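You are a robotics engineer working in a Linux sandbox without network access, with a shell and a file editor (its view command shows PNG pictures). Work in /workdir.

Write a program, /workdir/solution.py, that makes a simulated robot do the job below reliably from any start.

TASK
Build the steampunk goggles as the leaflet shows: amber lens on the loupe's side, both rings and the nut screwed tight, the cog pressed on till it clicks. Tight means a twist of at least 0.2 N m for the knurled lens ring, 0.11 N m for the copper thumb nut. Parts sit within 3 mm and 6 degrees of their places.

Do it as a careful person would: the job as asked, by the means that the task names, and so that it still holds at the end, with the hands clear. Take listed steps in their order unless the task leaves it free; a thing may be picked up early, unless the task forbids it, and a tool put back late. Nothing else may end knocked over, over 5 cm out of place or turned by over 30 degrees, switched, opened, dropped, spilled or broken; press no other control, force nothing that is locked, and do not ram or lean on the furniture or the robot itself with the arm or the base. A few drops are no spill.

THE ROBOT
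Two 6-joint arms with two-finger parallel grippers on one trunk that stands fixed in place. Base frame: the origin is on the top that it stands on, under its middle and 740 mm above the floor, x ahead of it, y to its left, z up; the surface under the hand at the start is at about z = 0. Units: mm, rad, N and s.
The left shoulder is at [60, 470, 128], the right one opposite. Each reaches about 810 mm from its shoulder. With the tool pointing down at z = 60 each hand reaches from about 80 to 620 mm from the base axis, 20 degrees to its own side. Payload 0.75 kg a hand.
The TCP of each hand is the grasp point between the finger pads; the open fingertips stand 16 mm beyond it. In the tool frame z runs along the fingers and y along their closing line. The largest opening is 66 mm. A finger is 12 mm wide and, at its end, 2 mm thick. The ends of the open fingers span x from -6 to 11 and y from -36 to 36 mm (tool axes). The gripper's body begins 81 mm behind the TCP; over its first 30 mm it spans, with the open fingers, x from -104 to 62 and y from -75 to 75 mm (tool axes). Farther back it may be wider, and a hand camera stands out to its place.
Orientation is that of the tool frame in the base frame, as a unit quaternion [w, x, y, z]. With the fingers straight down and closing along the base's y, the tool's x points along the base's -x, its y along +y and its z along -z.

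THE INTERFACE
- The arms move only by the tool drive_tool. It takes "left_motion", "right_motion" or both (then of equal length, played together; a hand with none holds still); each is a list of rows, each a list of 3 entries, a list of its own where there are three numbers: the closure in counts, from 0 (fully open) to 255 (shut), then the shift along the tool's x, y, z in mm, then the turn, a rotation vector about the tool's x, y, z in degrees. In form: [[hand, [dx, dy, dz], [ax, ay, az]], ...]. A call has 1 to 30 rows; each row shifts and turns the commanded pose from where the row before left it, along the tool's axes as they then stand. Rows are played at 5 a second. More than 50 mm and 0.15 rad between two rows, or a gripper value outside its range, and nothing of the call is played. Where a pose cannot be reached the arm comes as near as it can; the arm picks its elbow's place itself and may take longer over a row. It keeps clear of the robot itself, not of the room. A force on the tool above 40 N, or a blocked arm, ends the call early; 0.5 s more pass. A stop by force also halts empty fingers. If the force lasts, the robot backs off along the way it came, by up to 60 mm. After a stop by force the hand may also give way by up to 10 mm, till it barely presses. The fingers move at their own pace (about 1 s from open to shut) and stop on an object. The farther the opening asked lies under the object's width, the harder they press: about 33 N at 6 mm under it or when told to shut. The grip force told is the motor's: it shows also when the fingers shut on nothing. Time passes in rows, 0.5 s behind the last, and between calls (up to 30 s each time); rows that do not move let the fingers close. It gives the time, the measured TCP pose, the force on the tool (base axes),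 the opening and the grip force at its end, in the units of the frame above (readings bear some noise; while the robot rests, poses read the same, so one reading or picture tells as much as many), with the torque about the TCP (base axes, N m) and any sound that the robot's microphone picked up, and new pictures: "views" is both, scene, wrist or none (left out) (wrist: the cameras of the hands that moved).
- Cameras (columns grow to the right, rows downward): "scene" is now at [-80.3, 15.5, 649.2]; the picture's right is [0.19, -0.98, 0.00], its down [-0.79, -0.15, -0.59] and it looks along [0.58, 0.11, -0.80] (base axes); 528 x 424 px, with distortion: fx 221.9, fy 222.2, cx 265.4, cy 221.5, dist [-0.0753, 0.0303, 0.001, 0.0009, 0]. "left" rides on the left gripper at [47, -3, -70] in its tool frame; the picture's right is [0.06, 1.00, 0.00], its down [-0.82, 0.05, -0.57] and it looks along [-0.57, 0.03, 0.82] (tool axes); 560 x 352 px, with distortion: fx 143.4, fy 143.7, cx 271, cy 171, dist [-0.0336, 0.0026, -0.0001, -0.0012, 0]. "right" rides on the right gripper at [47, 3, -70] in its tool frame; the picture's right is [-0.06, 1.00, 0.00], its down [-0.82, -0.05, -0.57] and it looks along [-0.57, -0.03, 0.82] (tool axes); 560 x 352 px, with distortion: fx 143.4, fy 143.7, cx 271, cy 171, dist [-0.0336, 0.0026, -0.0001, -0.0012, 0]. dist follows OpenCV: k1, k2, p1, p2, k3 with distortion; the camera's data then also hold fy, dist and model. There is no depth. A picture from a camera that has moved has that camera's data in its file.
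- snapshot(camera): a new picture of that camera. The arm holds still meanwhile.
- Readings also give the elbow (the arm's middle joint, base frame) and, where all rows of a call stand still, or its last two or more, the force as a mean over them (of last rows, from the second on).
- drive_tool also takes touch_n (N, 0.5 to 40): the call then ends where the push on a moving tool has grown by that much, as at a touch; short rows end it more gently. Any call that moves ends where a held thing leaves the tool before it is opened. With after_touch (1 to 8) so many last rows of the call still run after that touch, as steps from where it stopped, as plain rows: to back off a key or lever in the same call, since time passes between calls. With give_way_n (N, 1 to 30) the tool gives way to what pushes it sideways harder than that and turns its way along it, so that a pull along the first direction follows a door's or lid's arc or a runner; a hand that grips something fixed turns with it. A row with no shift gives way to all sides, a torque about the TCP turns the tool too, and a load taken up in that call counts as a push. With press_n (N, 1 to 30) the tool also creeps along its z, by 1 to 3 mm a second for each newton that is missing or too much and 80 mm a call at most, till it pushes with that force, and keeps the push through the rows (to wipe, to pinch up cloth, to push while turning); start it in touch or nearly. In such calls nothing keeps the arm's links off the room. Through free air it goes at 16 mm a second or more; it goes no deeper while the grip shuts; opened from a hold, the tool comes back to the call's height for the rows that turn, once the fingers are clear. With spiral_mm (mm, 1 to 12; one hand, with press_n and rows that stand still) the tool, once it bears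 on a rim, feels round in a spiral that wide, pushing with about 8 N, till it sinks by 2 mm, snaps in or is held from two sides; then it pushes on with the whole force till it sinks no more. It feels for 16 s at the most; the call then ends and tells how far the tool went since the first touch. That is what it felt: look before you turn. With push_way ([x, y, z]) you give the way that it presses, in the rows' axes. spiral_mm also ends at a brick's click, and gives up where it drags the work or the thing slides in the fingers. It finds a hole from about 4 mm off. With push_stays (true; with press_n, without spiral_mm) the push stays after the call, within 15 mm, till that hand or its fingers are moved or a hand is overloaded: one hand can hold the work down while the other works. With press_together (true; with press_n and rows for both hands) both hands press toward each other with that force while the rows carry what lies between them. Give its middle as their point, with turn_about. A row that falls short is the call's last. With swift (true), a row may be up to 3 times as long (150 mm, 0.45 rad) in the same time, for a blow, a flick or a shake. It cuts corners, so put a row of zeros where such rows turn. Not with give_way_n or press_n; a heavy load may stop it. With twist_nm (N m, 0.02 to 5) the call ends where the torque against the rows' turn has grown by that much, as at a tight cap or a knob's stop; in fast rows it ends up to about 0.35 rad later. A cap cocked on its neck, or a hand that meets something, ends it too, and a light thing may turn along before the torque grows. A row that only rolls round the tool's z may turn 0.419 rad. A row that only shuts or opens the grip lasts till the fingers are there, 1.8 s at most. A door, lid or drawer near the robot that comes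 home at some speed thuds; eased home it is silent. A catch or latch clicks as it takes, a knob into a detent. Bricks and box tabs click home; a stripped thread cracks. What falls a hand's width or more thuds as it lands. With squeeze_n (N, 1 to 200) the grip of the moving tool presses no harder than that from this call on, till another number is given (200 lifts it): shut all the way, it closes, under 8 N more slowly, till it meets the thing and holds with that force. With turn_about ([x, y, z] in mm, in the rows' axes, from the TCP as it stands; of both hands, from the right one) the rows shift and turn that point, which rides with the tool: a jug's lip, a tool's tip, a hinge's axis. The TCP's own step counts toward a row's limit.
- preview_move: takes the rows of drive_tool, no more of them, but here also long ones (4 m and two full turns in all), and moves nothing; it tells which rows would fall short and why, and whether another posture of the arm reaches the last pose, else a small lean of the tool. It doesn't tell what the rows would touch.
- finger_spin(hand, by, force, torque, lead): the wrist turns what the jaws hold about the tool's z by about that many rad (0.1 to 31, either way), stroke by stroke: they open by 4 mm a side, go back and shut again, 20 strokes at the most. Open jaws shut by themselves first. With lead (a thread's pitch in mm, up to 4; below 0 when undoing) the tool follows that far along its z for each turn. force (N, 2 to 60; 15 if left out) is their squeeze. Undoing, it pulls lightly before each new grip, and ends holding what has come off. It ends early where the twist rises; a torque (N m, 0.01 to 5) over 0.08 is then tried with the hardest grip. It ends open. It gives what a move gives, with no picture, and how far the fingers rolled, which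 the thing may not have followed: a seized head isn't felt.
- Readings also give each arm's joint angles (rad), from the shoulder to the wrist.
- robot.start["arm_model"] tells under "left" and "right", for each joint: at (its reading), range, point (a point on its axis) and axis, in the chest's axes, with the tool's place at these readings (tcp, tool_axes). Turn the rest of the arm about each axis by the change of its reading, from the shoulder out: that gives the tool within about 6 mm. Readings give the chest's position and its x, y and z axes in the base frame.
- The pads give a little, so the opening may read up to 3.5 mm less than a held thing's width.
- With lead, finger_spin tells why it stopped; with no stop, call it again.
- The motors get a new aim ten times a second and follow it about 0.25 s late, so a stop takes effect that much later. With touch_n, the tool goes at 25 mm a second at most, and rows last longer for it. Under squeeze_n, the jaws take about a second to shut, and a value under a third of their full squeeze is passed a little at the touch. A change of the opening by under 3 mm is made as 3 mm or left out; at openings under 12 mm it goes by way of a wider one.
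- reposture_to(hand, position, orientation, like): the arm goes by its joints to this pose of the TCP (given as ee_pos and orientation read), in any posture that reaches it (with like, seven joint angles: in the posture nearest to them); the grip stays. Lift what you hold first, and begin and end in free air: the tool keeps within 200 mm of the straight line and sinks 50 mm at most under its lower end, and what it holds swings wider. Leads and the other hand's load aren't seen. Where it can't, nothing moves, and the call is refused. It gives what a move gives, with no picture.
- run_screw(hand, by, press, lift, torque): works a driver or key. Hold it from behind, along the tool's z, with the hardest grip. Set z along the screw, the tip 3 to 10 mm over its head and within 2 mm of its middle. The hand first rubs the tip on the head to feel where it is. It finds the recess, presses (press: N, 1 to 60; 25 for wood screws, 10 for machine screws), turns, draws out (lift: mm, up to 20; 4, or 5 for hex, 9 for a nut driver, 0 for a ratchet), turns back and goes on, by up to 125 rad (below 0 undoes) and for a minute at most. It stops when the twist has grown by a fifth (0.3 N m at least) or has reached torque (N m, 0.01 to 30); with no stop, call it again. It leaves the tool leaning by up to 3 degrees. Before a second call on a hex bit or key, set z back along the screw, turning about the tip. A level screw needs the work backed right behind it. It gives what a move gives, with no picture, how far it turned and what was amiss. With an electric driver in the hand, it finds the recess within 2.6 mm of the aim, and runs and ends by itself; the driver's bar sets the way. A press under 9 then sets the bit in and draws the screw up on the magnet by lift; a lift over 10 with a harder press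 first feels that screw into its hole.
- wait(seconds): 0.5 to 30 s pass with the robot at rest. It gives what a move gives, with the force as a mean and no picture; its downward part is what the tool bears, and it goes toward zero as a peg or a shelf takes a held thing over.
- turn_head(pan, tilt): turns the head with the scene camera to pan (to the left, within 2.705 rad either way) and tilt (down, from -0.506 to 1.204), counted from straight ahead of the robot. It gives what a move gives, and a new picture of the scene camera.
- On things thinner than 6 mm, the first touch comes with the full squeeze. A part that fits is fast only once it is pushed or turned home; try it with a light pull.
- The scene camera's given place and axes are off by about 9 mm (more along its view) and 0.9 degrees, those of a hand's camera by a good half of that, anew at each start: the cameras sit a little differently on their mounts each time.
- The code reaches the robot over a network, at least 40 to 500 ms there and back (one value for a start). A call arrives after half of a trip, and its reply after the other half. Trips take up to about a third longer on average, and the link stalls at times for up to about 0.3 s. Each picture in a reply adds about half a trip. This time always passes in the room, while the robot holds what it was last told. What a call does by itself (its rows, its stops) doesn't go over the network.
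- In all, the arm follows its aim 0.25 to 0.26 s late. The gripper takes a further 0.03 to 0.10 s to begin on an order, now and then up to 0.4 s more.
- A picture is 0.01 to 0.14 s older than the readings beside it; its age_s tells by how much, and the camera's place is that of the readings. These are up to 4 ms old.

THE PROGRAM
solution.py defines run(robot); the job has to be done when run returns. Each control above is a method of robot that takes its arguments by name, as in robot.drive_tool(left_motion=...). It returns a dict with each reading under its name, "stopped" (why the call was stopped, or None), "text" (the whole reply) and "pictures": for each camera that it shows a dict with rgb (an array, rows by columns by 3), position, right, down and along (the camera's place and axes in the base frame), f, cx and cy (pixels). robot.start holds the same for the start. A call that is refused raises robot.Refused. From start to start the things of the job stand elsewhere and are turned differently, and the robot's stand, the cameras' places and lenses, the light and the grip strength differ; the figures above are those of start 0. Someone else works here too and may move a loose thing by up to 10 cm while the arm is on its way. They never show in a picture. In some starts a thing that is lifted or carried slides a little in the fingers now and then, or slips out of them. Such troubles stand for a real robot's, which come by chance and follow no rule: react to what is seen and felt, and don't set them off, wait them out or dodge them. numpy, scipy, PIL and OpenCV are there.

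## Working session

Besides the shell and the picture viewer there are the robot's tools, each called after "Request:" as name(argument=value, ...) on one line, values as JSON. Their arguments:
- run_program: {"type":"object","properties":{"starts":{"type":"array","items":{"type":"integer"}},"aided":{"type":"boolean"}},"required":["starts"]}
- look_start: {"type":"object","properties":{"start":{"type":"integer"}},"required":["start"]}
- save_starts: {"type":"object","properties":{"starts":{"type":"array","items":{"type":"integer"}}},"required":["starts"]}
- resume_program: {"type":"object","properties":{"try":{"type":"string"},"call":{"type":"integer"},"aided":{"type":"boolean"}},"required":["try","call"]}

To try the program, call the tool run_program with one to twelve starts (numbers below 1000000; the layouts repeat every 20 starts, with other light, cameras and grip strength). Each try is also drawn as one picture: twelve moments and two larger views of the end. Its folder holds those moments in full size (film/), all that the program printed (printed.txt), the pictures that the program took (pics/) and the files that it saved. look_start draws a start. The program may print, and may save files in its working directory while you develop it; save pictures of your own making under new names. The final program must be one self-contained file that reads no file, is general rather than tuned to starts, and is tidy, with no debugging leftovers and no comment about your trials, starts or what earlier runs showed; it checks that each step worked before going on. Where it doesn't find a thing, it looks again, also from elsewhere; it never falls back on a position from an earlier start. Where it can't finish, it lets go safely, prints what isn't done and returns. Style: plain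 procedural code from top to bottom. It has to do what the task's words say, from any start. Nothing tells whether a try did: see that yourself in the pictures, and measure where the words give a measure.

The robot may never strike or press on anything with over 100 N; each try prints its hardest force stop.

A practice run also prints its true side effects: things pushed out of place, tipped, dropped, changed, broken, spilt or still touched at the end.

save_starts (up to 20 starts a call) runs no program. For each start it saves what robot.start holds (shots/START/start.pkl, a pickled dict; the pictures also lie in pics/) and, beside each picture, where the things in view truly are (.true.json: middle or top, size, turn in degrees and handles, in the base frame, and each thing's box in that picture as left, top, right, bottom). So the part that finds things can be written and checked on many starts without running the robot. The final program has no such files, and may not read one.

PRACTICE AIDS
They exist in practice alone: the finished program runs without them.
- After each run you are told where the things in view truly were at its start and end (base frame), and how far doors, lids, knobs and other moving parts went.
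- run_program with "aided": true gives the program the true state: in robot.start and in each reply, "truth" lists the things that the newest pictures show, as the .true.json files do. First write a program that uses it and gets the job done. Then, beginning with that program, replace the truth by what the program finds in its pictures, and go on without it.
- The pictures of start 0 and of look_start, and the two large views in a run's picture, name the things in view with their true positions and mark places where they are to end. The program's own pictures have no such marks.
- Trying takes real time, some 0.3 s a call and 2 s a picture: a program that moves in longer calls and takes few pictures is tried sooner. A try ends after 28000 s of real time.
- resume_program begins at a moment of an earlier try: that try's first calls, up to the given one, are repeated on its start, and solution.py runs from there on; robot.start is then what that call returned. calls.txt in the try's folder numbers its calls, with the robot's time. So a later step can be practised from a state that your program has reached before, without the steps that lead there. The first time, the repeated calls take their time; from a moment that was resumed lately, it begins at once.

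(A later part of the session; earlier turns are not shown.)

```bash
cd /workdir && wc -l src/*.py && cat src/a_head.py src/b_arm.py
```

```text
   89 src/a_head.py
  231 src/b_arm.py
  205 src/c_edges.py
  160 src/d_calib.py
   97 src/e_shapes.py
  307 src/f_room.py
  204 src/g_find.py
  446 src/h_handle.py
   83 src/z_run.py
 1822 total
"""Builds the steampunk goggles: lenses, rings, spacer, loupe, thumb nut and cog, in the leaflet's order.

Lengths are in mm, angles in rad. A pose is a 4 x 4 matrix in the base frame. Each arm is first calibrated against
the board with its own camera; parts are located by fitting their outlines to the edges in the pictures.
"""
from itertools import product
from types import SimpleNamespace

import cv2
import numpy as np
from scipy.ndimage import gaussian_filter1d

HANDS = ("left", "right")
SIDE = {"left": 1.0, "right": -1.0}
UP = np.array([0.0, 0.0, 1.0])
inv, norm = np.linalg.inv, np.linalg.norm

S = SimpleNamespace()  # what is known of the robot and the table; filled by run()


class Trouble(Exception):
    """A step did not work."""


# ---------------------------------------------------------------- poses

def pose(rotation=np.eye(3), position=(0, 0, 0)):
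    T = np.eye(4)
    T[:3, :3], T[:3, 3] = rotation, position
    return T


def shift(x=0.0, y=0.0, z=0.0):
    return pose(position=(x, y, z))


def turn(x=0.0, y=0.0, z=0.0):
    return pose(cv2.Rodrigues(np.array([x, y, z], float))[0])


def twist(v):
    """Pose of six numbers: a shift and a rotation vector."""
    return shift(*v[:3]) @ turn(*v[3:6])


def rotvec(T):
    R = T[:3, :3]
    axis = np.array([R[2, 1] - R[1, 2], R[0, 2] - R[2, 0], R[1, 0] - R[0, 1]]) / 2
    sine, cosine = norm(axis), (np.trace(R) - 1) / 2
    if sine < 1e-6:
        return axis if cosine > 0 else cv2.Rodrigues(R.copy())[0].ravel()
    return axis * np.arctan2(sine, cosine) / sine


def untwist(T):
    return np.r_[T[:3, 3], rotvec(T)]


def apply(T, points):
    return np.asarray(points, float) @ T[:3, :3].T + T[:3, 3]


def heading(T):
    return np.arctan2(T[1, 0], T[0, 0])


def wrap(angle):
    return (angle + np.pi) % (2 * np.pi) - np.pi


def unit(v):
    return np.asarray(v, float) / max(norm(v), 1e-9)


def lean(T):
    """Angle of a pose's z axis from the vertical, up or down."""
    return np.arccos(min(abs(T[2, 2]), 1.0))


def hand_down(position, yaw=0.0):
    """Tool pose with the fingers straight down; at yaw 0 they close along y and the camera looks ahead."""
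    return shift(*position) @ turn(z=yaw) @ pose(np.diag([-1.0, 1.0, -1.0]))


def derivative(function, x, step=1e-5):
    here = function(x)
    return here, np.array([(function(x + d) - here) / step for d in np.eye(len(x)) * step]).T


# ---------------------------------------------------------------- the arms

JOINT_LOW = np.array([-3.0, -1.7, 0.62, -3.0, 0.25, -2.95])
JOINT_HIGH = np.array([1.31, 1.2, 2.9, 3.0, 2.1, 2.95])
# Spread of what is calibrated: joint offsets, the camera's mount, the arm's foot on the table.
CALIBRATION_SPREAD = np.array([.02, .015, .015, .04, .04, .04, 5, 5, 12, .006, .006, .006, 12, 12, 4, .006, .006, .02])
FINGERTIP = 16.0  # beyond the TCP
OPEN = 66.0
WRIST = np.array([False, False, False, True, True, False])
STICKING = np.array([0.002, 0.0012, 0.003, 0, 0, 0.005])  # smaller steps than these are not asked of the joints
# How far the command first has to lie beyond each joint to move it down or up against its friction and load.
FRICTION = np.array([[-.006, -.031, -.017, 0, 0, -.005], [.005, -.006, -.003, 0, 0, .002]])
STIFFNESS = np.array([43.0, 265.0, 227.0, 10.0, 37.0, 10.0])  # N m / rad


def forward(hand, q):
    """Pose of the TCP as the motors read it."""
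    s = -SIDE[hand]
    c, n = np.cos(q * [s, 1, 1, s, 1, s]), np.sin(q * [s, 1, 1, s, 1, s])
    about = [np.array([[c[j], 0, n[j]], [0, 1, 0], [-n[j], 0, c[j]]] if j in (1, 2, 4) else
                      [[c[j], -n[j], 0], [n[j], c[j], 0], [0, 0, 1]]) for j in range(6)]
    upper = about[0] @ about[1]
    fore = upper @ about[2]
    end = fore @ about[3] @ about[4] @ about[5]
    return pose(end, np.array([60, 470 * SIDE[hand], 128]) + upper @ [59.55, 0, 300] + fore[:, 2] * 300
                + end[:, 2] * 199.75)


def backward(hand, T, roll=0.0):
    """Joint angles (elbow up, last joint nearest to roll) for a read pose; a pose too far gives a stretched arm."""
    s = -SIDE[hand]
    wrist = T[:3, 3] - 199.75 * T[:3, 2] - [60, 470 * SIDE[hand], 128]
    upper, bend = np.hypot(59.55, 300), np.arctan2(59.55, 300)
    elbow = np.arccos(np.clip((wrist @ wrist - upper ** 2 - 300 ** 2) / (600 * upper), -1, 1))
    raised = np.arctan2(np.hypot(*wrist[:2]), wrist[2]) - np.arctan2(300 * np.sin(elbow), upper + 300 * np.cos(elbow))
    q = np.array([s * np.arctan2(wrist[1], wrist[0]), raised - bend, elbow + bend, 0, 0, 0])
    R = forward(hand, q)[:3, :3].T @ T[:3, :3]
    q[3:] = s * np.arctan2(R[1, 2], R[0, 2]), np.arccos(np.clip(R[2, 2], -1, 1)), s * np.arctan2(R[2, 1], -R[2, 0])
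    q[5] = roll + wrap(q[5] - roll)
    return q


def true_pose(hand, q, calibration=None):
    c = S.arm[hand].calibration if calibration is None else calibration
    return twist(c[12:]) @ forward(hand, q + c[:6])


def mount(hand, calibration=None):
    """Pose of the hand's camera in the tool frame."""
    c = S.arm[hand].calibration if calibration is None else calibration
    return nominal_mount(hand) @ twist(c[6:12])


def nominal_mount(hand):
    return turn(z=-0.06 * SIDE[hand]) @ shift(47.2, 0, -70.05) @ turn(y=-0.6124) @ turn(z=np.pi / 2)


def joints_for(hand, T, roll=0.0):
    """The joint readings at which the tool truly is at T."""
    c = S.arm[hand].calibration
    return backward(hand, inv(twist(c[12:])) @ T, roll) - c[:6]


def allowed(q, slack=0.0):
    return bool(np.all(q > JOINT_LOW - slack) and np.all(q < JOINT_HIGH + slack))


def reachable(hand, T):
    return allowed(joints_for(hand, T))


def joints(hand):
    w, x, y, z = unit(S.reply[hand + "_orientation"])
    half = np.arctan2(norm([x, y, z]), w)
    T = twist(np.r_[S.reply[hand + "_ee_pos"], unit([x, y, z]) * 2 * half])
    return backward(hand, T, S.reply[hand + "_joint angles"][6])


def tool(hand):
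    return true_pose(hand, joints(hand))


def opening(hand):
    return S.reply[hand + "_gripper_width"]


def roll_torque(hand):
    """Torque with which the hand turns clockwise about its own axis, the joint's friction included."""
    return -np.dot(S.reply[hand + "_ft_torque"], forward(hand, joints(hand))[:3, 2])


def call(name, **arguments):
    S.reply = getattr(S.robot, name)(**arguments)
    S.heard += " ".join(line for line in S.reply["text"].splitlines() if line.startswith("heard"))
    return S.reply


def rows_through(hand, path):
    """drive_tool rows that lead the commanded pose through a path of joint angles."""
    arm, rows = S.arm[hand], []
    for start, end in zip([arm.aim] + path, path):
        span = end - start
        longest = 20 if arm.holding else 38, 0.3 if norm(span[:5]) < 1e-9 else 0.125
        count, excess = 1, max(abs(span).max() / 0.3, 1.0)
        while excess >= 1:
            count = int(np.ceil(count * excess))
            poses = [forward(hand, start + span * k / count) for k in range(count + 1)]
            steps = np.array([untwist(inv(a) @ b) for a, b in zip(poses, poses[1:])])
            excess = (norm(steps.reshape(-1, 2, 3), axis=2) / longest).max() - 1e-6
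        rows += [[arm.closure, step[:3].tolist(), np.degrees(step[3:]).tolist()] for step in steps]
    return rows


def drive(hand, path):
    """Plays a path of joint angles. Returns why it ended early, or None."""
    arm, rows = S.arm[hand], rows_through(hand, path)
    for first in range(0, len(rows), 30):
        reply = call("drive_tool", **{hand + "_motion": rows[first:first + 30]})
        if reply["stopped"]:
            arm.aim, arm.adrift = joints(hand), True
            return reply["stopped"]
        if "out of reach" in reply["text"]:
            anchor(hand)
            return "out of reach"
    arm.aim = path[-1]
    return None


def line_to(hand, target):
    """Joint path along which the TCP goes straight from the commanded pose to the target's joint angles."""
    start = S.arm[hand].aim
    a, b = forward(hand, start)[:3, 3], forward(hand, target)[:3, 3]
    count = int(max(1, np.ceil(norm(b - a) / 34)))
    path = []
    for t in np.arange(1, count) / count:
        between = start + t * (target - start)
        path.append(backward(hand, pose(forward(hand, between)[:3, :3], a + t * (b - a)), between[5]))
    return path + [target]


def move(hand, T):
    """Goes straight to about T."""
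    arm, before = S.arm[hand], joints(hand)
    target = joints_for(hand, T)
    early = drive(hand, line_to(hand, target + friction_lead(arm, np.sign(target - before))))
    if early:
        raise Trouble(f"the {hand} hand was held up: {early}")


def anchor(hand):
    """Makes the commanded pose known exactly, by giving it once in absolute terms."""
    arm = S.arm[hand]
    q = joints(hand) + friction_lead(arm, np.zeros(6))
    T = forward(hand, q)
    half = rotvec(T) / 2
    call("reposture_to", hand=hand, position=T[:3, 3].tolist(), like=np.insert(q, 2, 0).tolist(),
         orientation=[float(np.cos(norm(half)))] + (unit(half) * np.sin(norm(half))).tolist())
    arm.aim, arm.adrift = q, False


def friction_lead(arm, way):
    """How far the command has to lie beyond each joint to move it in the given direction, or to let it rest."""
    return np.where(way > 0, arm.lead[1], np.where(way < 0, arm.lead[0], arm.lead.mean(axis=0)))


def miss(hand, T):
    """Shift and turn, in the base frame, from the fingertips to where they would be with the tool at T."""
    here = tool(hand)
    return apply(T, [0, 0, FINGERTIP]) - apply(here, [0, 0, FINGERTIP]), rotvec(T @ inv(here))


def steer(hand, T, push=0.0, free=True):
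    """One servo step toward T, pushing down with some newtons.

    The stiff joints are led on by their friction, which is learnt in free air; the wrist makes up for what they
    are too sticky to do. A small roll and back keeps the robot from passing over a tiny step.
    """
    arm, before = S.arm[hand], joints(hand)
    target = joints_for(hand, T, before[5])
    way = np.sign(target - before) * (abs(target - before) > STICKING)
    if push:
        way[1] = 1
    expected = np.where((way != 0) | WRIST, target, before)
    tip, J = derivative(lambda q: apply(true_pose(hand, q), [0, 0, FINGERTIP]), expected)
    expected[WRIST] += np.linalg.lstsq(J[:, WRIST], apply(T, [0, 0, FINGERTIP]) - tip, rcond=None)[0]
    load = np.array([0, push, max(push - 3, 0), push, push, 0]) * -J[2] / 1000
    command = expected + friction_lead(arm, way * ~WRIST) + load / STIFFNESS
    early = drive(hand, [command + [0, 0, 0, 0, 0, 0.03 * SIDE[hand]], command, command])
    if free and not early:
        short = 0.4 * np.clip(expected - joints(hand), -0.008, 0.008)
        arm.lead = FRICTION + np.clip(arm.lead - FRICTION + [(way < 0) | WRIST, (way > 0) | WRIST] * short, -0.016, 0.016)
        arm.lead[1] = np.maximum(arm.lead[1], arm.lead[0])
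    return early


def settle(hand, T, across=1.0, up=1.5, tries=10):
    """Brings the tool to T in free air. Tells whether it got within the tolerances."""
    if norm(miss(hand, T)[0]) > 12 or norm(miss(hand, T)[1]) > 0.1:
        move(hand, T)
    for _ in range(tries):
        gap, angle = miss(hand, T)
        if norm(gap[:2]) < across and abs(gap[2]) < up and norm(angle) < 0.025:
            return True
        early = steer(hand, T)
        if early:
            raise Trouble(f"the {hand} hand was held up: {early}")
    return False


def lower(hand, T, limit):
    """Goes straight down to T step by step, pushing with up to limit N where it is held up. Gives the height left."""
    push = 0.0
    left = depth = -miss(hand, T)[0][2]
    for _ in range(80):
        if left < 0.4 or push > limit:
            break
        step = np.clip(0.5 * min(depth - left - 2, left - 2), 1.5, 6) if push < 1.5 else 1.5
        if steer(hand, shift(z=max(left - step, 0)) @ T, push, free=False):
            break
        sunk = left + miss(hand, T)[0][2]
        left -= sunk
        push = push + 1 + 0.3 * push if sunk < 0.35 else max(push - 0.7 * sunk, 0)
    return left


def grip(hand, width):
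    """Sets the opening while the arm stands still."""
    S.arm[hand].closure = int(np.clip(round(255 * (1 - width / OPEN)), 0, 255))
    drive(hand, [S.arm[hand].aim] * 2)
```

```bash
cd /workdir && cat src/h_handle.py
```

```text
# ---------------------------------------------------------------- taking and placing

def travel(hand, T):
    """Goes to T over whatever is in the way."""
    arm, here, other = S.arm[hand], tool(hand), HANDS[hand == "left"]
    if abs(tool(other)[1, 3]) < 400 and not S.arm[other].pressing:
        park(other)
    carried = extent(arm.holding, arm.held) if arm.holding else np.zeros((0, 3))
    points = np.vstack([carried, finger_points(opening(hand)), BODY])
    height = travel_height(here[:3, 3], T[:3, 3], np.vstack([points @ here[:3, :3].T, points @ T[:3, :3].T]))
    start, end = (shift(z=max(height - P[2, 3], 0)) @ P for P in (here, T))
    if here[2, 3] < height - 3:
        move(hand, start)
    for through in route(hand, start, end, carried) or [end]:
        move(hand, through)
    if T[2, 3] < height - 3:
        move(hand, T)


def look(hand):
    """A picture from where the empty hand is, which also keeps the arm's calibration fresh."""
    view = snapshot(hand)
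    sight(view)
    return view


def aside(hand, T):
    """A pose near T from which the camera sees past the fingers, or else T."""
    things = obstacles(S.arm[hand].holding)
    for x, y in ((-38, 0), (-25, 25), (-25, -25), (0, 35), (0, -35), (25, 0)):
        if strain(hand, T @ shift(x, y), opening(hand), things) < np.inf:
            return T @ shift(x, y)
    return T


def check_held(hand):
    part = S.arm[hand].holding
    if opening(hand) < 2 * part.radius - 5:
        raise Trouble(f"the {part.name} has slipped out of the fingers")


def see_held(hand, view):
    """Measures whether the part has slid down in the fingers, and masks it in the picture.

    The shiny cog shows too little of its outline for that.
    """
    check_held(hand)
    arm = S.arm[hand]
    part, camera, pads = arm.holding, inv(mount(hand)), shift(2, 0, FINGERTIP - BITE)
    down = unit(-view.tool[2, :3] * [1, 0, 1])
    doubt = np.diag(np.square([0.6, 0.3, 0.4, 0.01, 0.08 if part is S.frame else 0.01, 0.05]))

    def slid(length, x):
        return shift(*down * length) @ pads @ twist(x) @ inv(pads) @ arm.gripped
    best, out = 0.2, []  # DEBUGVAR
    for length in () if part.kind == "cog" else (0, 3, 4.5, 6):
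        found = locate([view], part.shape, lambda x: [camera @ slid(length, x)], doubt, 60, 1)
        out.append(f"{found.quality:.2f}/{found.surprise:.0f}")  # DEBUG
        if found.surprise < 20 and found.quality * (0.75 if length else 1) > best:
            best, arm.held = found.quality * (0.75 if length else 1), slid(length, found.x)
    say(' held', part.name, untwist(inv(pads) @ arm.held @ inv(arm.gripped) @ pads) * DEG, *out)  # DEBUG
    if norm((arm.held - arm.gripped)[:3, 3]) > 2.5:
        arm.gripped = arm.held
    pixels = project(view, apply(camera @ arm.held, part.shape.edges[:, :3]))
    cover(view, cv2.convexHull(pixels.clip(-2000, 2000).astype(np.float32))[:, 0], 3)


def see_frame(hand):
    """Measures the frame's pose anew, and that of a part in the hand."""
    view = snapshot(hand)
    if S.arm[hand].holding:
        see_held(hand, view)
    expected = shift(*S.frame.pose[:2, 3], ground(S.frame.pose[:3, 3])) @ turn(z=heading(S.frame.pose))
    best, least = None, 0.22
    for scale in (0.6, 2, 5):
        T, quality = refit(S.frame.shape, expected, [view], spread(1.2 * scale, 0.8, 0.005, 0.014 * scale))
        say(' frame', scale, untwist(inv(expected) @ T) * DEG, round(quality, 2))  # DEBUG
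        if quality > least:
            best, least = T, quality + 0.06
        if quality > 0.48:
            break
    if best is None:
        raise Trouble("the frame is not where it was")
    S.frame.pose = best
    return view


def approach(way):
    """Brings the open hand over a part and measures its pose from there. Tells whether it lies as was thought."""
    part, hand = way.part, way.hand
    S.tag = part.name + ' take'  # DEBUG
    above = part.pose @ way.hold @ shift(z=-(part.height - part.hold + BITE + 12))
    grip(hand, wide(part))
    travel(hand, aside(hand, shift(z=10) @ above))
    views = [look(hand)]
    settle(hand, above, 2.0, 2.0, 3)
    views.append(look(hand))
    update_view(views[0])
    doubt = spread(3, 0.8, 0.02, 0.05) if tilt(part.pose) < 0.03 else spread(2.5, 2, 0.07, 0.05)
    T, quality = refit(part.shape, part.pose, views, doubt, 300, 4)
    say(part.name, 'seen', untwist(inv(part.pose) @ T) * DEG, round(quality, 2))  # DEBUG
    if part.kind in ("spacer", "nut", "cog"):
        other, merit = examine(part, shift(*apply(T, [0, 0, part.height / 2])[:2]), views)
        if merit > max(quality + 0.05, 0.4) and abs(tilt(other) - tilt(T)) > 0.4:
            say(' POSTURE', round(np.degrees(tilt(other))), round(merit, 2))  # DEBUG
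            part.pose = levelled(part, other)
            return False
    if quality < (0.24 if part is S.frame else 0.27):
        raise Trouble(f"the {part.name} is not where it was")
    part.pose = levelled(part, T) if tilt(T) > TOPPLED else T
    return True


def take(way):
    """Picks up the part under the hand."""
    part, hand, hold, arm = way.part, way.hand, way.hold, S.arm[way.hand]
    settle(hand, part.pose @ hold @ shift(z=-(part.height - part.hold + BITE + 4)), 1.0)
    settle(hand, part.pose @ hold, 1.0, 0.8, 6)
    if norm(miss(hand, part.pose @ hold)[0]) > 3.5:
        raise Trouble(f"the fingers do not get round the {part.name}")
    gripped = inv(tool(hand)) @ part.pose
    arm.held = arm.gripped = shift(y=-apply(gripped @ hold, [2, 0, FINGERTIP - BITE])[1]) @ gripped
    grip(hand, 0)
    say(' gripped', miss(hand, part.pose @ hold)[0], state(hand))  # DEBUG
    if not -2 < opening(hand) + 1.3 - 2 * part.radius < (6 if part is S.frame else 1.6):
        raise Trouble(f"the fingers missed the {part.name}")
    arm.holding = part
    move(hand, shift(z=16) @ tool(hand))
    see_held(hand, snapshot(hand))


def holding_at(hand, target):
    """Tool pose that brings the held part to a target."""
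    return target @ inv(S.arm[hand].held)


def loosen(hand, width):
    """Takes the load off the hand and opens its fingers."""
    steer(hand, tool(hand), free=False)
    S.arm[hand].holding = None
    grip(hand, min(width, OPEN))


def let_go(hand, width):
    loosen(hand, width)
    T = tool(hand)
    settle(hand, T @ shift(z=-10), 2.0, 3.0, 2)
    move(hand, shift(z=14) @ T @ shift(z=-14))


def lift_off(hand):
    """Raises fingertips that press on something."""
    steer(hand, tool(hand), free=False)
    move(hand, shift(z=40) @ tool(hand))


def set_down(hand, target):
    """Puts the held part down on the board or the table."""
    part = S.arm[hand].holding
    S.tag = part.name + ' down'  # DEBUG
    travel(hand, shift(z=14) @ holding_at(hand, target))
    see_held(hand, snapshot(hand))
    settle(hand, shift(z=5) @ holding_at(hand, target), 1.5, 2.0, 5)
    left = lower(hand, shift(z=-3) @ holding_at(hand, target), 2)  # DEBUGVAR
    say(' set down', round(left - 3, 1), state(hand))  # DEBUG
    check_held(hand)
    part.pose = levelled(part, tool(hand) @ S.arm[hand].held)
    let_go(hand, wide(part))
    if part is S.frame:
        see_frame(hand)


def put_on(hand, seat):
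    """Lowers the held part onto its seat on the frame, feeling round it where it stays on the rim."""
    part = S.arm[hand].holding
    S.tag = part.name + ' put'  # DEBUG

    def at(height, offset=(0, 0)):
        return shift(*offset, height) @ holding_at(hand, S.frame.pose @ seat)
    clear = max(part.entry + 14, POST_TOP + 12 - seat[2, 3])
    travel(hand, aside(hand, at(clear)))
    see_frame(hand)
    move(hand, at(clear))
    settle(hand, at(part.entry + 8), 1.5)
    for offset in ((0, 0), (0, 0), (1.3, 0), (-1.3, 0), (0, 1.3), (0, -1.3)):
        see_frame(hand)
        settle(hand, at(part.entry + 3, offset), 0.6, 1.0, 12)
        say(' hover', miss(hand, at(part.entry + 3, offset))[0])  # DEBUG
        left = lower(hand, at(part.rest - 1.5, offset), 4) - 1.5
        say(' lowered', round(left, 1), miss(hand, at(part.rest, offset))[0], state(hand))  # DEBUG
        check_held(hand)
        if left < min(0.63 * (part.entry - part.rest), 6):
            return
        settle(hand, at(part.entry + 7), 1.5, 1.5, 4)
    raise Trouble(f"the {part.name} does not go onto its seat")


def press(hand):
    """Pushes the cog onto its peg, harder and harder, till it clicks."""
    T, out = tool(hand), []  # DEBUGVAR
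    for push in range(7, 30, 3):
        clicked = "snap" in S.heard or "click" in S.heard
        if steer(hand, shift(z=tool(hand)[2, 3] - T[2, 3]) @ T, push, free=False) or clicked:
            break
        out.append(f"{push}:{S.reply[hand + '_ft_force'][2]}/{tool(hand)[2, 3] - T[2, 3]:.1f}" + ''.join(extra(S.reply)))  # DEBUG
    say(' press', *out)  # DEBUG
    if "snap" not in S.heard and "click" not in S.heard:
        raise Trouble("the cog does not click onto its peg")


def check_seated(hand, part):
    """Makes sure in a picture that a part has stayed where it was put on the frame."""
    view, expected = see_frame(hand), part.fitted
    T, quality = refit(part.shape, S.frame.pose @ expected, [view], spread(1.5, 1, 0.04, 0.04))
    off = untwist(inv(S.frame.pose @ expected) @ T)
    say(' seated', part.name, off * DEG, round(quality, 2))  # DEBUG
    if quality < 0.15 or norm(off[:2]) > 4:
        mark_fitted(part, None)
        raise Trouble(f"the {part.name} has not stayed on its seat")


def carry(way):
    """Takes a part and brings it to its seat, or to a place on the way there."""
    part, hand = way.part, way.hand
    say('PLAN', part.name, hand, round(way.cost, 1), 'seat' if way.seat is not None else way.target[:3, 3], round(lean(way.target @ way.hold), 2))  # DEBUG
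    if not approach(way):
        return
    take(way)
    if way.seat is None:
        set_down(hand, way.target)
        return
    S.heard = ""
    put_on(hand, way.seat)
    if part.kind == "cog":
        press(hand)
    mark_fitted(part, shift(z=0 if part.kind == "cog" else part.rest) @ way.seat)
    let_go(hand, 2 * part.radius + 8)
    check_seated(hand, part)


def drag(way):
    """Draws a part along under the shut fingertips."""
    hand = way.hand
    S.tag = way.part.name + ' drag'  # DEBUG
    say('DRAG', way.part.name, hand, round(way.cost, 1), way.start[:3, 3], way.target[:3, 3], round(lean(way.start), 2))  # DEBUG
    grip(hand, 0)
    travel(hand, shift(z=20) @ way.start)
    settle(hand, shift(z=10) @ way.start, 1.5)
    snapshot(hand)  # DEBUG
    left = lower(hand, shift(z=-14) @ way.start, 3)  # DEBUGVAR
    say(' pressed', round(left - 14, 1), state(hand))  # DEBUG
    snapshot(hand)  # DEBUG
    for share in np.linspace(0.1, 1, 10):
        T = shift(*share * (way.target - way.start)[:3, 3]) @ way.start
        if steer(hand, shift(z=tool(hand)[2, 3] - T[2, 3]) @ T, 3, free=False):
            break
        say('  drag', miss(hand, T)[0], state(hand))  # DEBUG
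    snapshot(hand)  # DEBUG
    lift_off(hand)
    S.sure = False


# ---------------------------------------------------------------- screwing

# Turn that runs freely for sure; step then, step after it, step once the twist rises (rad); growth of the twist that
# is tight at once, and that is tight when it lasts (N m).
THREADS = {"ring": (6.0, 0.8, 0.25, 0.08, 0.4, 0.3), "nut": (30.0, 1.3, 0.5, 0.1, 0.3, 0.14)}


def hold_frame(hand):
    S.tag = 'hold'  # DEBUG
    grip(hand, 0)
    travel(hand, on_strap(S.frame.pose, hand, 30))
    settle(hand, on_strap(S.frame.pose, hand, 8), 1.5)
    S.arm[hand].pressing = True
    left = lower(hand, on_strap(S.frame.pose, hand, -5), 10)
    say('hold', round(left, 1), state(hand))  # DEBUG
    if left > 14:
        raise Trouble("something is in the way of holding the frame down")


def release_frame(hand):
    S.arm[hand].pressing = False
    lift_off(hand)
    park(hand)


def round_part(part, height, spin):
    """Tool pose round a part on the frame, at a height over the hold."""
    return S.frame.pose @ shift(*part.fitted[:3, 3]) @ grasp([0, 0, part.hold + height], spin, pad=0)


def grip_round(hand, part, spin):
    """Shuts the fingers on a ring or the nut on the frame."""
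    settle(hand, round_part(part, 0, spin), 0.8, 0.8, 6)
    grip(hand, 0)
    say(' regrip', miss(hand, round_part(part, 0, spin))[0], state(hand))  # DEBUG
    if opening(hand) < 2 * part.radius - 7:
        mark_fitted(part, None)
    if abs(opening(hand) + 1.3 - 2 * part.radius) > 3:
        raise Trouble(f"the fingers missed the {part.name}")


def twist_to(hand, part, spin, push):
    T = round_part(part, 0, spin)
    early = steer(hand, shift(z=tool(hand)[2, 3] - T[2, 3]) @ T, push, free=False)
    if early:
        raise Trouble(f"the {hand} hand was held up on the {part.name}: {early}")


def note_turn(part):
    sunk = part.rest if part.fast else min(part.turned * part.pitch / (2 * np.pi), part.rest)
    mark_fitted(part, shift(z=part.rest - sunk) @ part.seat)


def stroke(hand, part, spin, last):
    """Grips a ring or the nut and turns it clockwise till the last spin or till it is tight."""
    free_run, long, short, careful, tight, lasting = THREADS[part.kind]
    grip_round(hand, part, spin)
    grown, out = np.zeros(4), []  # DEBUGVAR
    while spin > last + 0.05 and not part.fast:
        step = min(careful if grown[-1] > 0.07 else long if part.turned + long <= free_run + 0.5 else short, spin - last)
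        spin, part.turned = spin - step, part.turned + step
        twist_to(hand, part, spin, 3)
        part.twists.append(roll_torque(hand))
        if len(part.twists) > 4:
            grown = np.array(part.twists[-4:]) - np.percentile(part.twists, 40)
        part.fast = grown[-1] > tight or (grown.min() > 0.09 and grown.mean() > lasting)
        out.append(f"{part.turned:.1f}:{part.twists[-1]:.2f}" + ''.join(extra(S.reply)))  # DEBUG
    say(' stroke', ' '.join(out), miss(hand, round_part(part, 0, spin))[0])  # DEBUG
    note_turn(part)


def middle_spin(hand, part):
    """The spin round a part on the frame at which the wrist can turn equally far both ways."""
    return -SIDE[hand] * joints_for(hand, round_part(part, 0, 0))[5]


def ease(hand, part, angle):
    """Turns a ring or the nut back by an angle."""
    S.tag = part.name + ' ease'  # DEBUG
    say('EASE', part.name, angle)  # DEBUG
    spin = middle_spin(hand, part) - angle / 2
    grip(hand, wide(part))
    travel(hand, round_part(part, part.height + 6, spin))
    see_frame(hand)
    settle(hand, round_part(part, part.height, spin), 1.0, 2.0)
    grip_round(hand, part, spin)
    part.fast, part.turned, part.twists, part.eased = False, max(part.turned - angle, 0), part.twists[:-8], part.eased + 1
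    for back in np.linspace(0, angle, 7)[1:]:
        twist_to(hand, part, spin + back, 0)
        say('  back', round(back, 2), round(roll_torque(hand), 2))  # DEBUG
    note_turn(part)
    let_go(hand, 2 * part.radius + 5)


def screw(hand, part):
    """Turns a ring or the nut, stroke by stroke, till it is tight."""
    S.tag = part.name + ' screw'  # DEBUG
    middle, things = middle_spin(hand, part), obstacles()
    first = min(middle + np.arange(2.75, 1.5, -0.2),
                key=lambda spin: strain(hand, round_part(part, 0, spin), wide(part), things) - spin)
    grip(hand, wide(part))
    travel(hand, round_part(part, part.height + 6, first))
    for count in range(12):
        see_frame(hand)
        if part.kind == "ring" or count == 0:
            settle(hand, round_part(part, part.height, first), 1.0, 2.0)
        stroke(hand, part, first, middle - 2.75)
        if part.kind == "ring" or part.fast:
            let_go(hand, 2 * part.radius + 5)
        else:
            loosen(hand, wide(part))
        if part.fast:
            return
        grip(hand, wide(part))
        drive(hand, [np.r_[S.arm[hand].aim[:5], joints_for(hand, round_part(part, 0, first))[5]]])
    raise Trouble(f"the {part.name} does not get tight")


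def fasten(part):
    """Screws a ring or the nut tight while the other hand holds the frame down; backs it off once if it binds early."""
    hand, helper = hands_for(part)
    hold_frame(helper)
    screw(hand, part)
    if part.turned < THREADS[part.kind][0] and not part.eased:
        ease(hand, part, min(part.turned + 0.7, 4.5))
        screw(hand, part)
    release_frame(helper)
    check_seated(hand, part)


# ---------------------------------------------------------------- the loupe's swing

def at_glass(height, swing, spin):
    """Tool pose round the loupe's glass, with the loupe swung by an angle from its seat."""
    return S.frame.pose @ S.parts["loupe"].seat @ turn(z=swing) @ grasp([LOUPE_LENGTH, 0, 6 + height], spin, pad=2.5)


def see_loupe(hand, spin):
    """How far the loupe is swung from its seat."""
    loupe = S.parts["loupe"]
    S.tag = 'loupe centre'  # DEBUG
    grip(hand, 50)
    travel(hand, at_glass(22, 0, spin))
    view = see_frame(hand)
    T, quality = refit(loupe.shape, S.frame.pose @ loupe.seat, [view], spread(0.5, 0.8, 0.01, 0.15), 400)
    swing = np.arctan2(*apply(inv(S.frame.pose @ loupe.seat) @ T, [LOUPE_LENGTH, 0, 0])[1::-1])
    say(' loupe', round(np.degrees(swing + LOUPE_LEAD), 1), untwist(inv(S.frame.pose @ loupe.seat) @ T) * DEG, round(quality, 2))  # DEBUG
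    if quality < 0.25:
        raise Trouble("the loupe is not seen over the amber lens")
    mark_fitted(loupe, loupe.seat @ turn(z=swing))
    return swing


def swing_loupe(hand, spin):
    """Takes the loose loupe by its glass and swings it to its seat."""
    swing, aim = see_loupe(hand, spin), 0.0
    grip(hand, 44)
    settle(hand, at_glass(10, swing, spin), 1.0, 2.0)
    settle(hand, at_glass(0, swing, spin), 0.8, 0.8, 6)
    grip(hand, 0)
    for _ in range(8):
        steer(hand, at_glass(0, aim, spin), free=False)
        left = np.arctan2(*apply(inv(S.frame.pose @ S.parts["loupe"].seat) @ tool(hand), [2.5, 0, FINGERTIP])[1::-1])
        say('  swing', round(np.degrees(aim), 1), round(np.degrees(left), 1), state(hand))  # DEBUG
        if abs(left) < 0.012:
            break
        aim -= np.clip(0.7 * left, -0.03, 0.03)
    mark_fitted(S.parts["loupe"], S.parts["loupe"].seat)
    let_go(hand, 44)


def centre(loupe):
    """Checks that the clamped loupe's glass is over the amber lens; if not, eases the nut and swings it there."""
    (hand, helper), nut = hands_for(loupe), S.parts["nut"]
    spin = min((0, np.pi), key=lambda way: strain(hand, at_glass(0, 0, way), 46, obstacles()))
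    loupe.fast = abs(see_loupe(hand, spin) + LOUPE_LEAD) < min(0.045 + 0.012 * nut.eased, 0.085)
    if not loupe.fast:
        hold_frame(helper)
        ease(hand, nut, 1.5)
        swing_loupe(hand, spin)
        screw(hand, nut)
        release_frame(helper)
```

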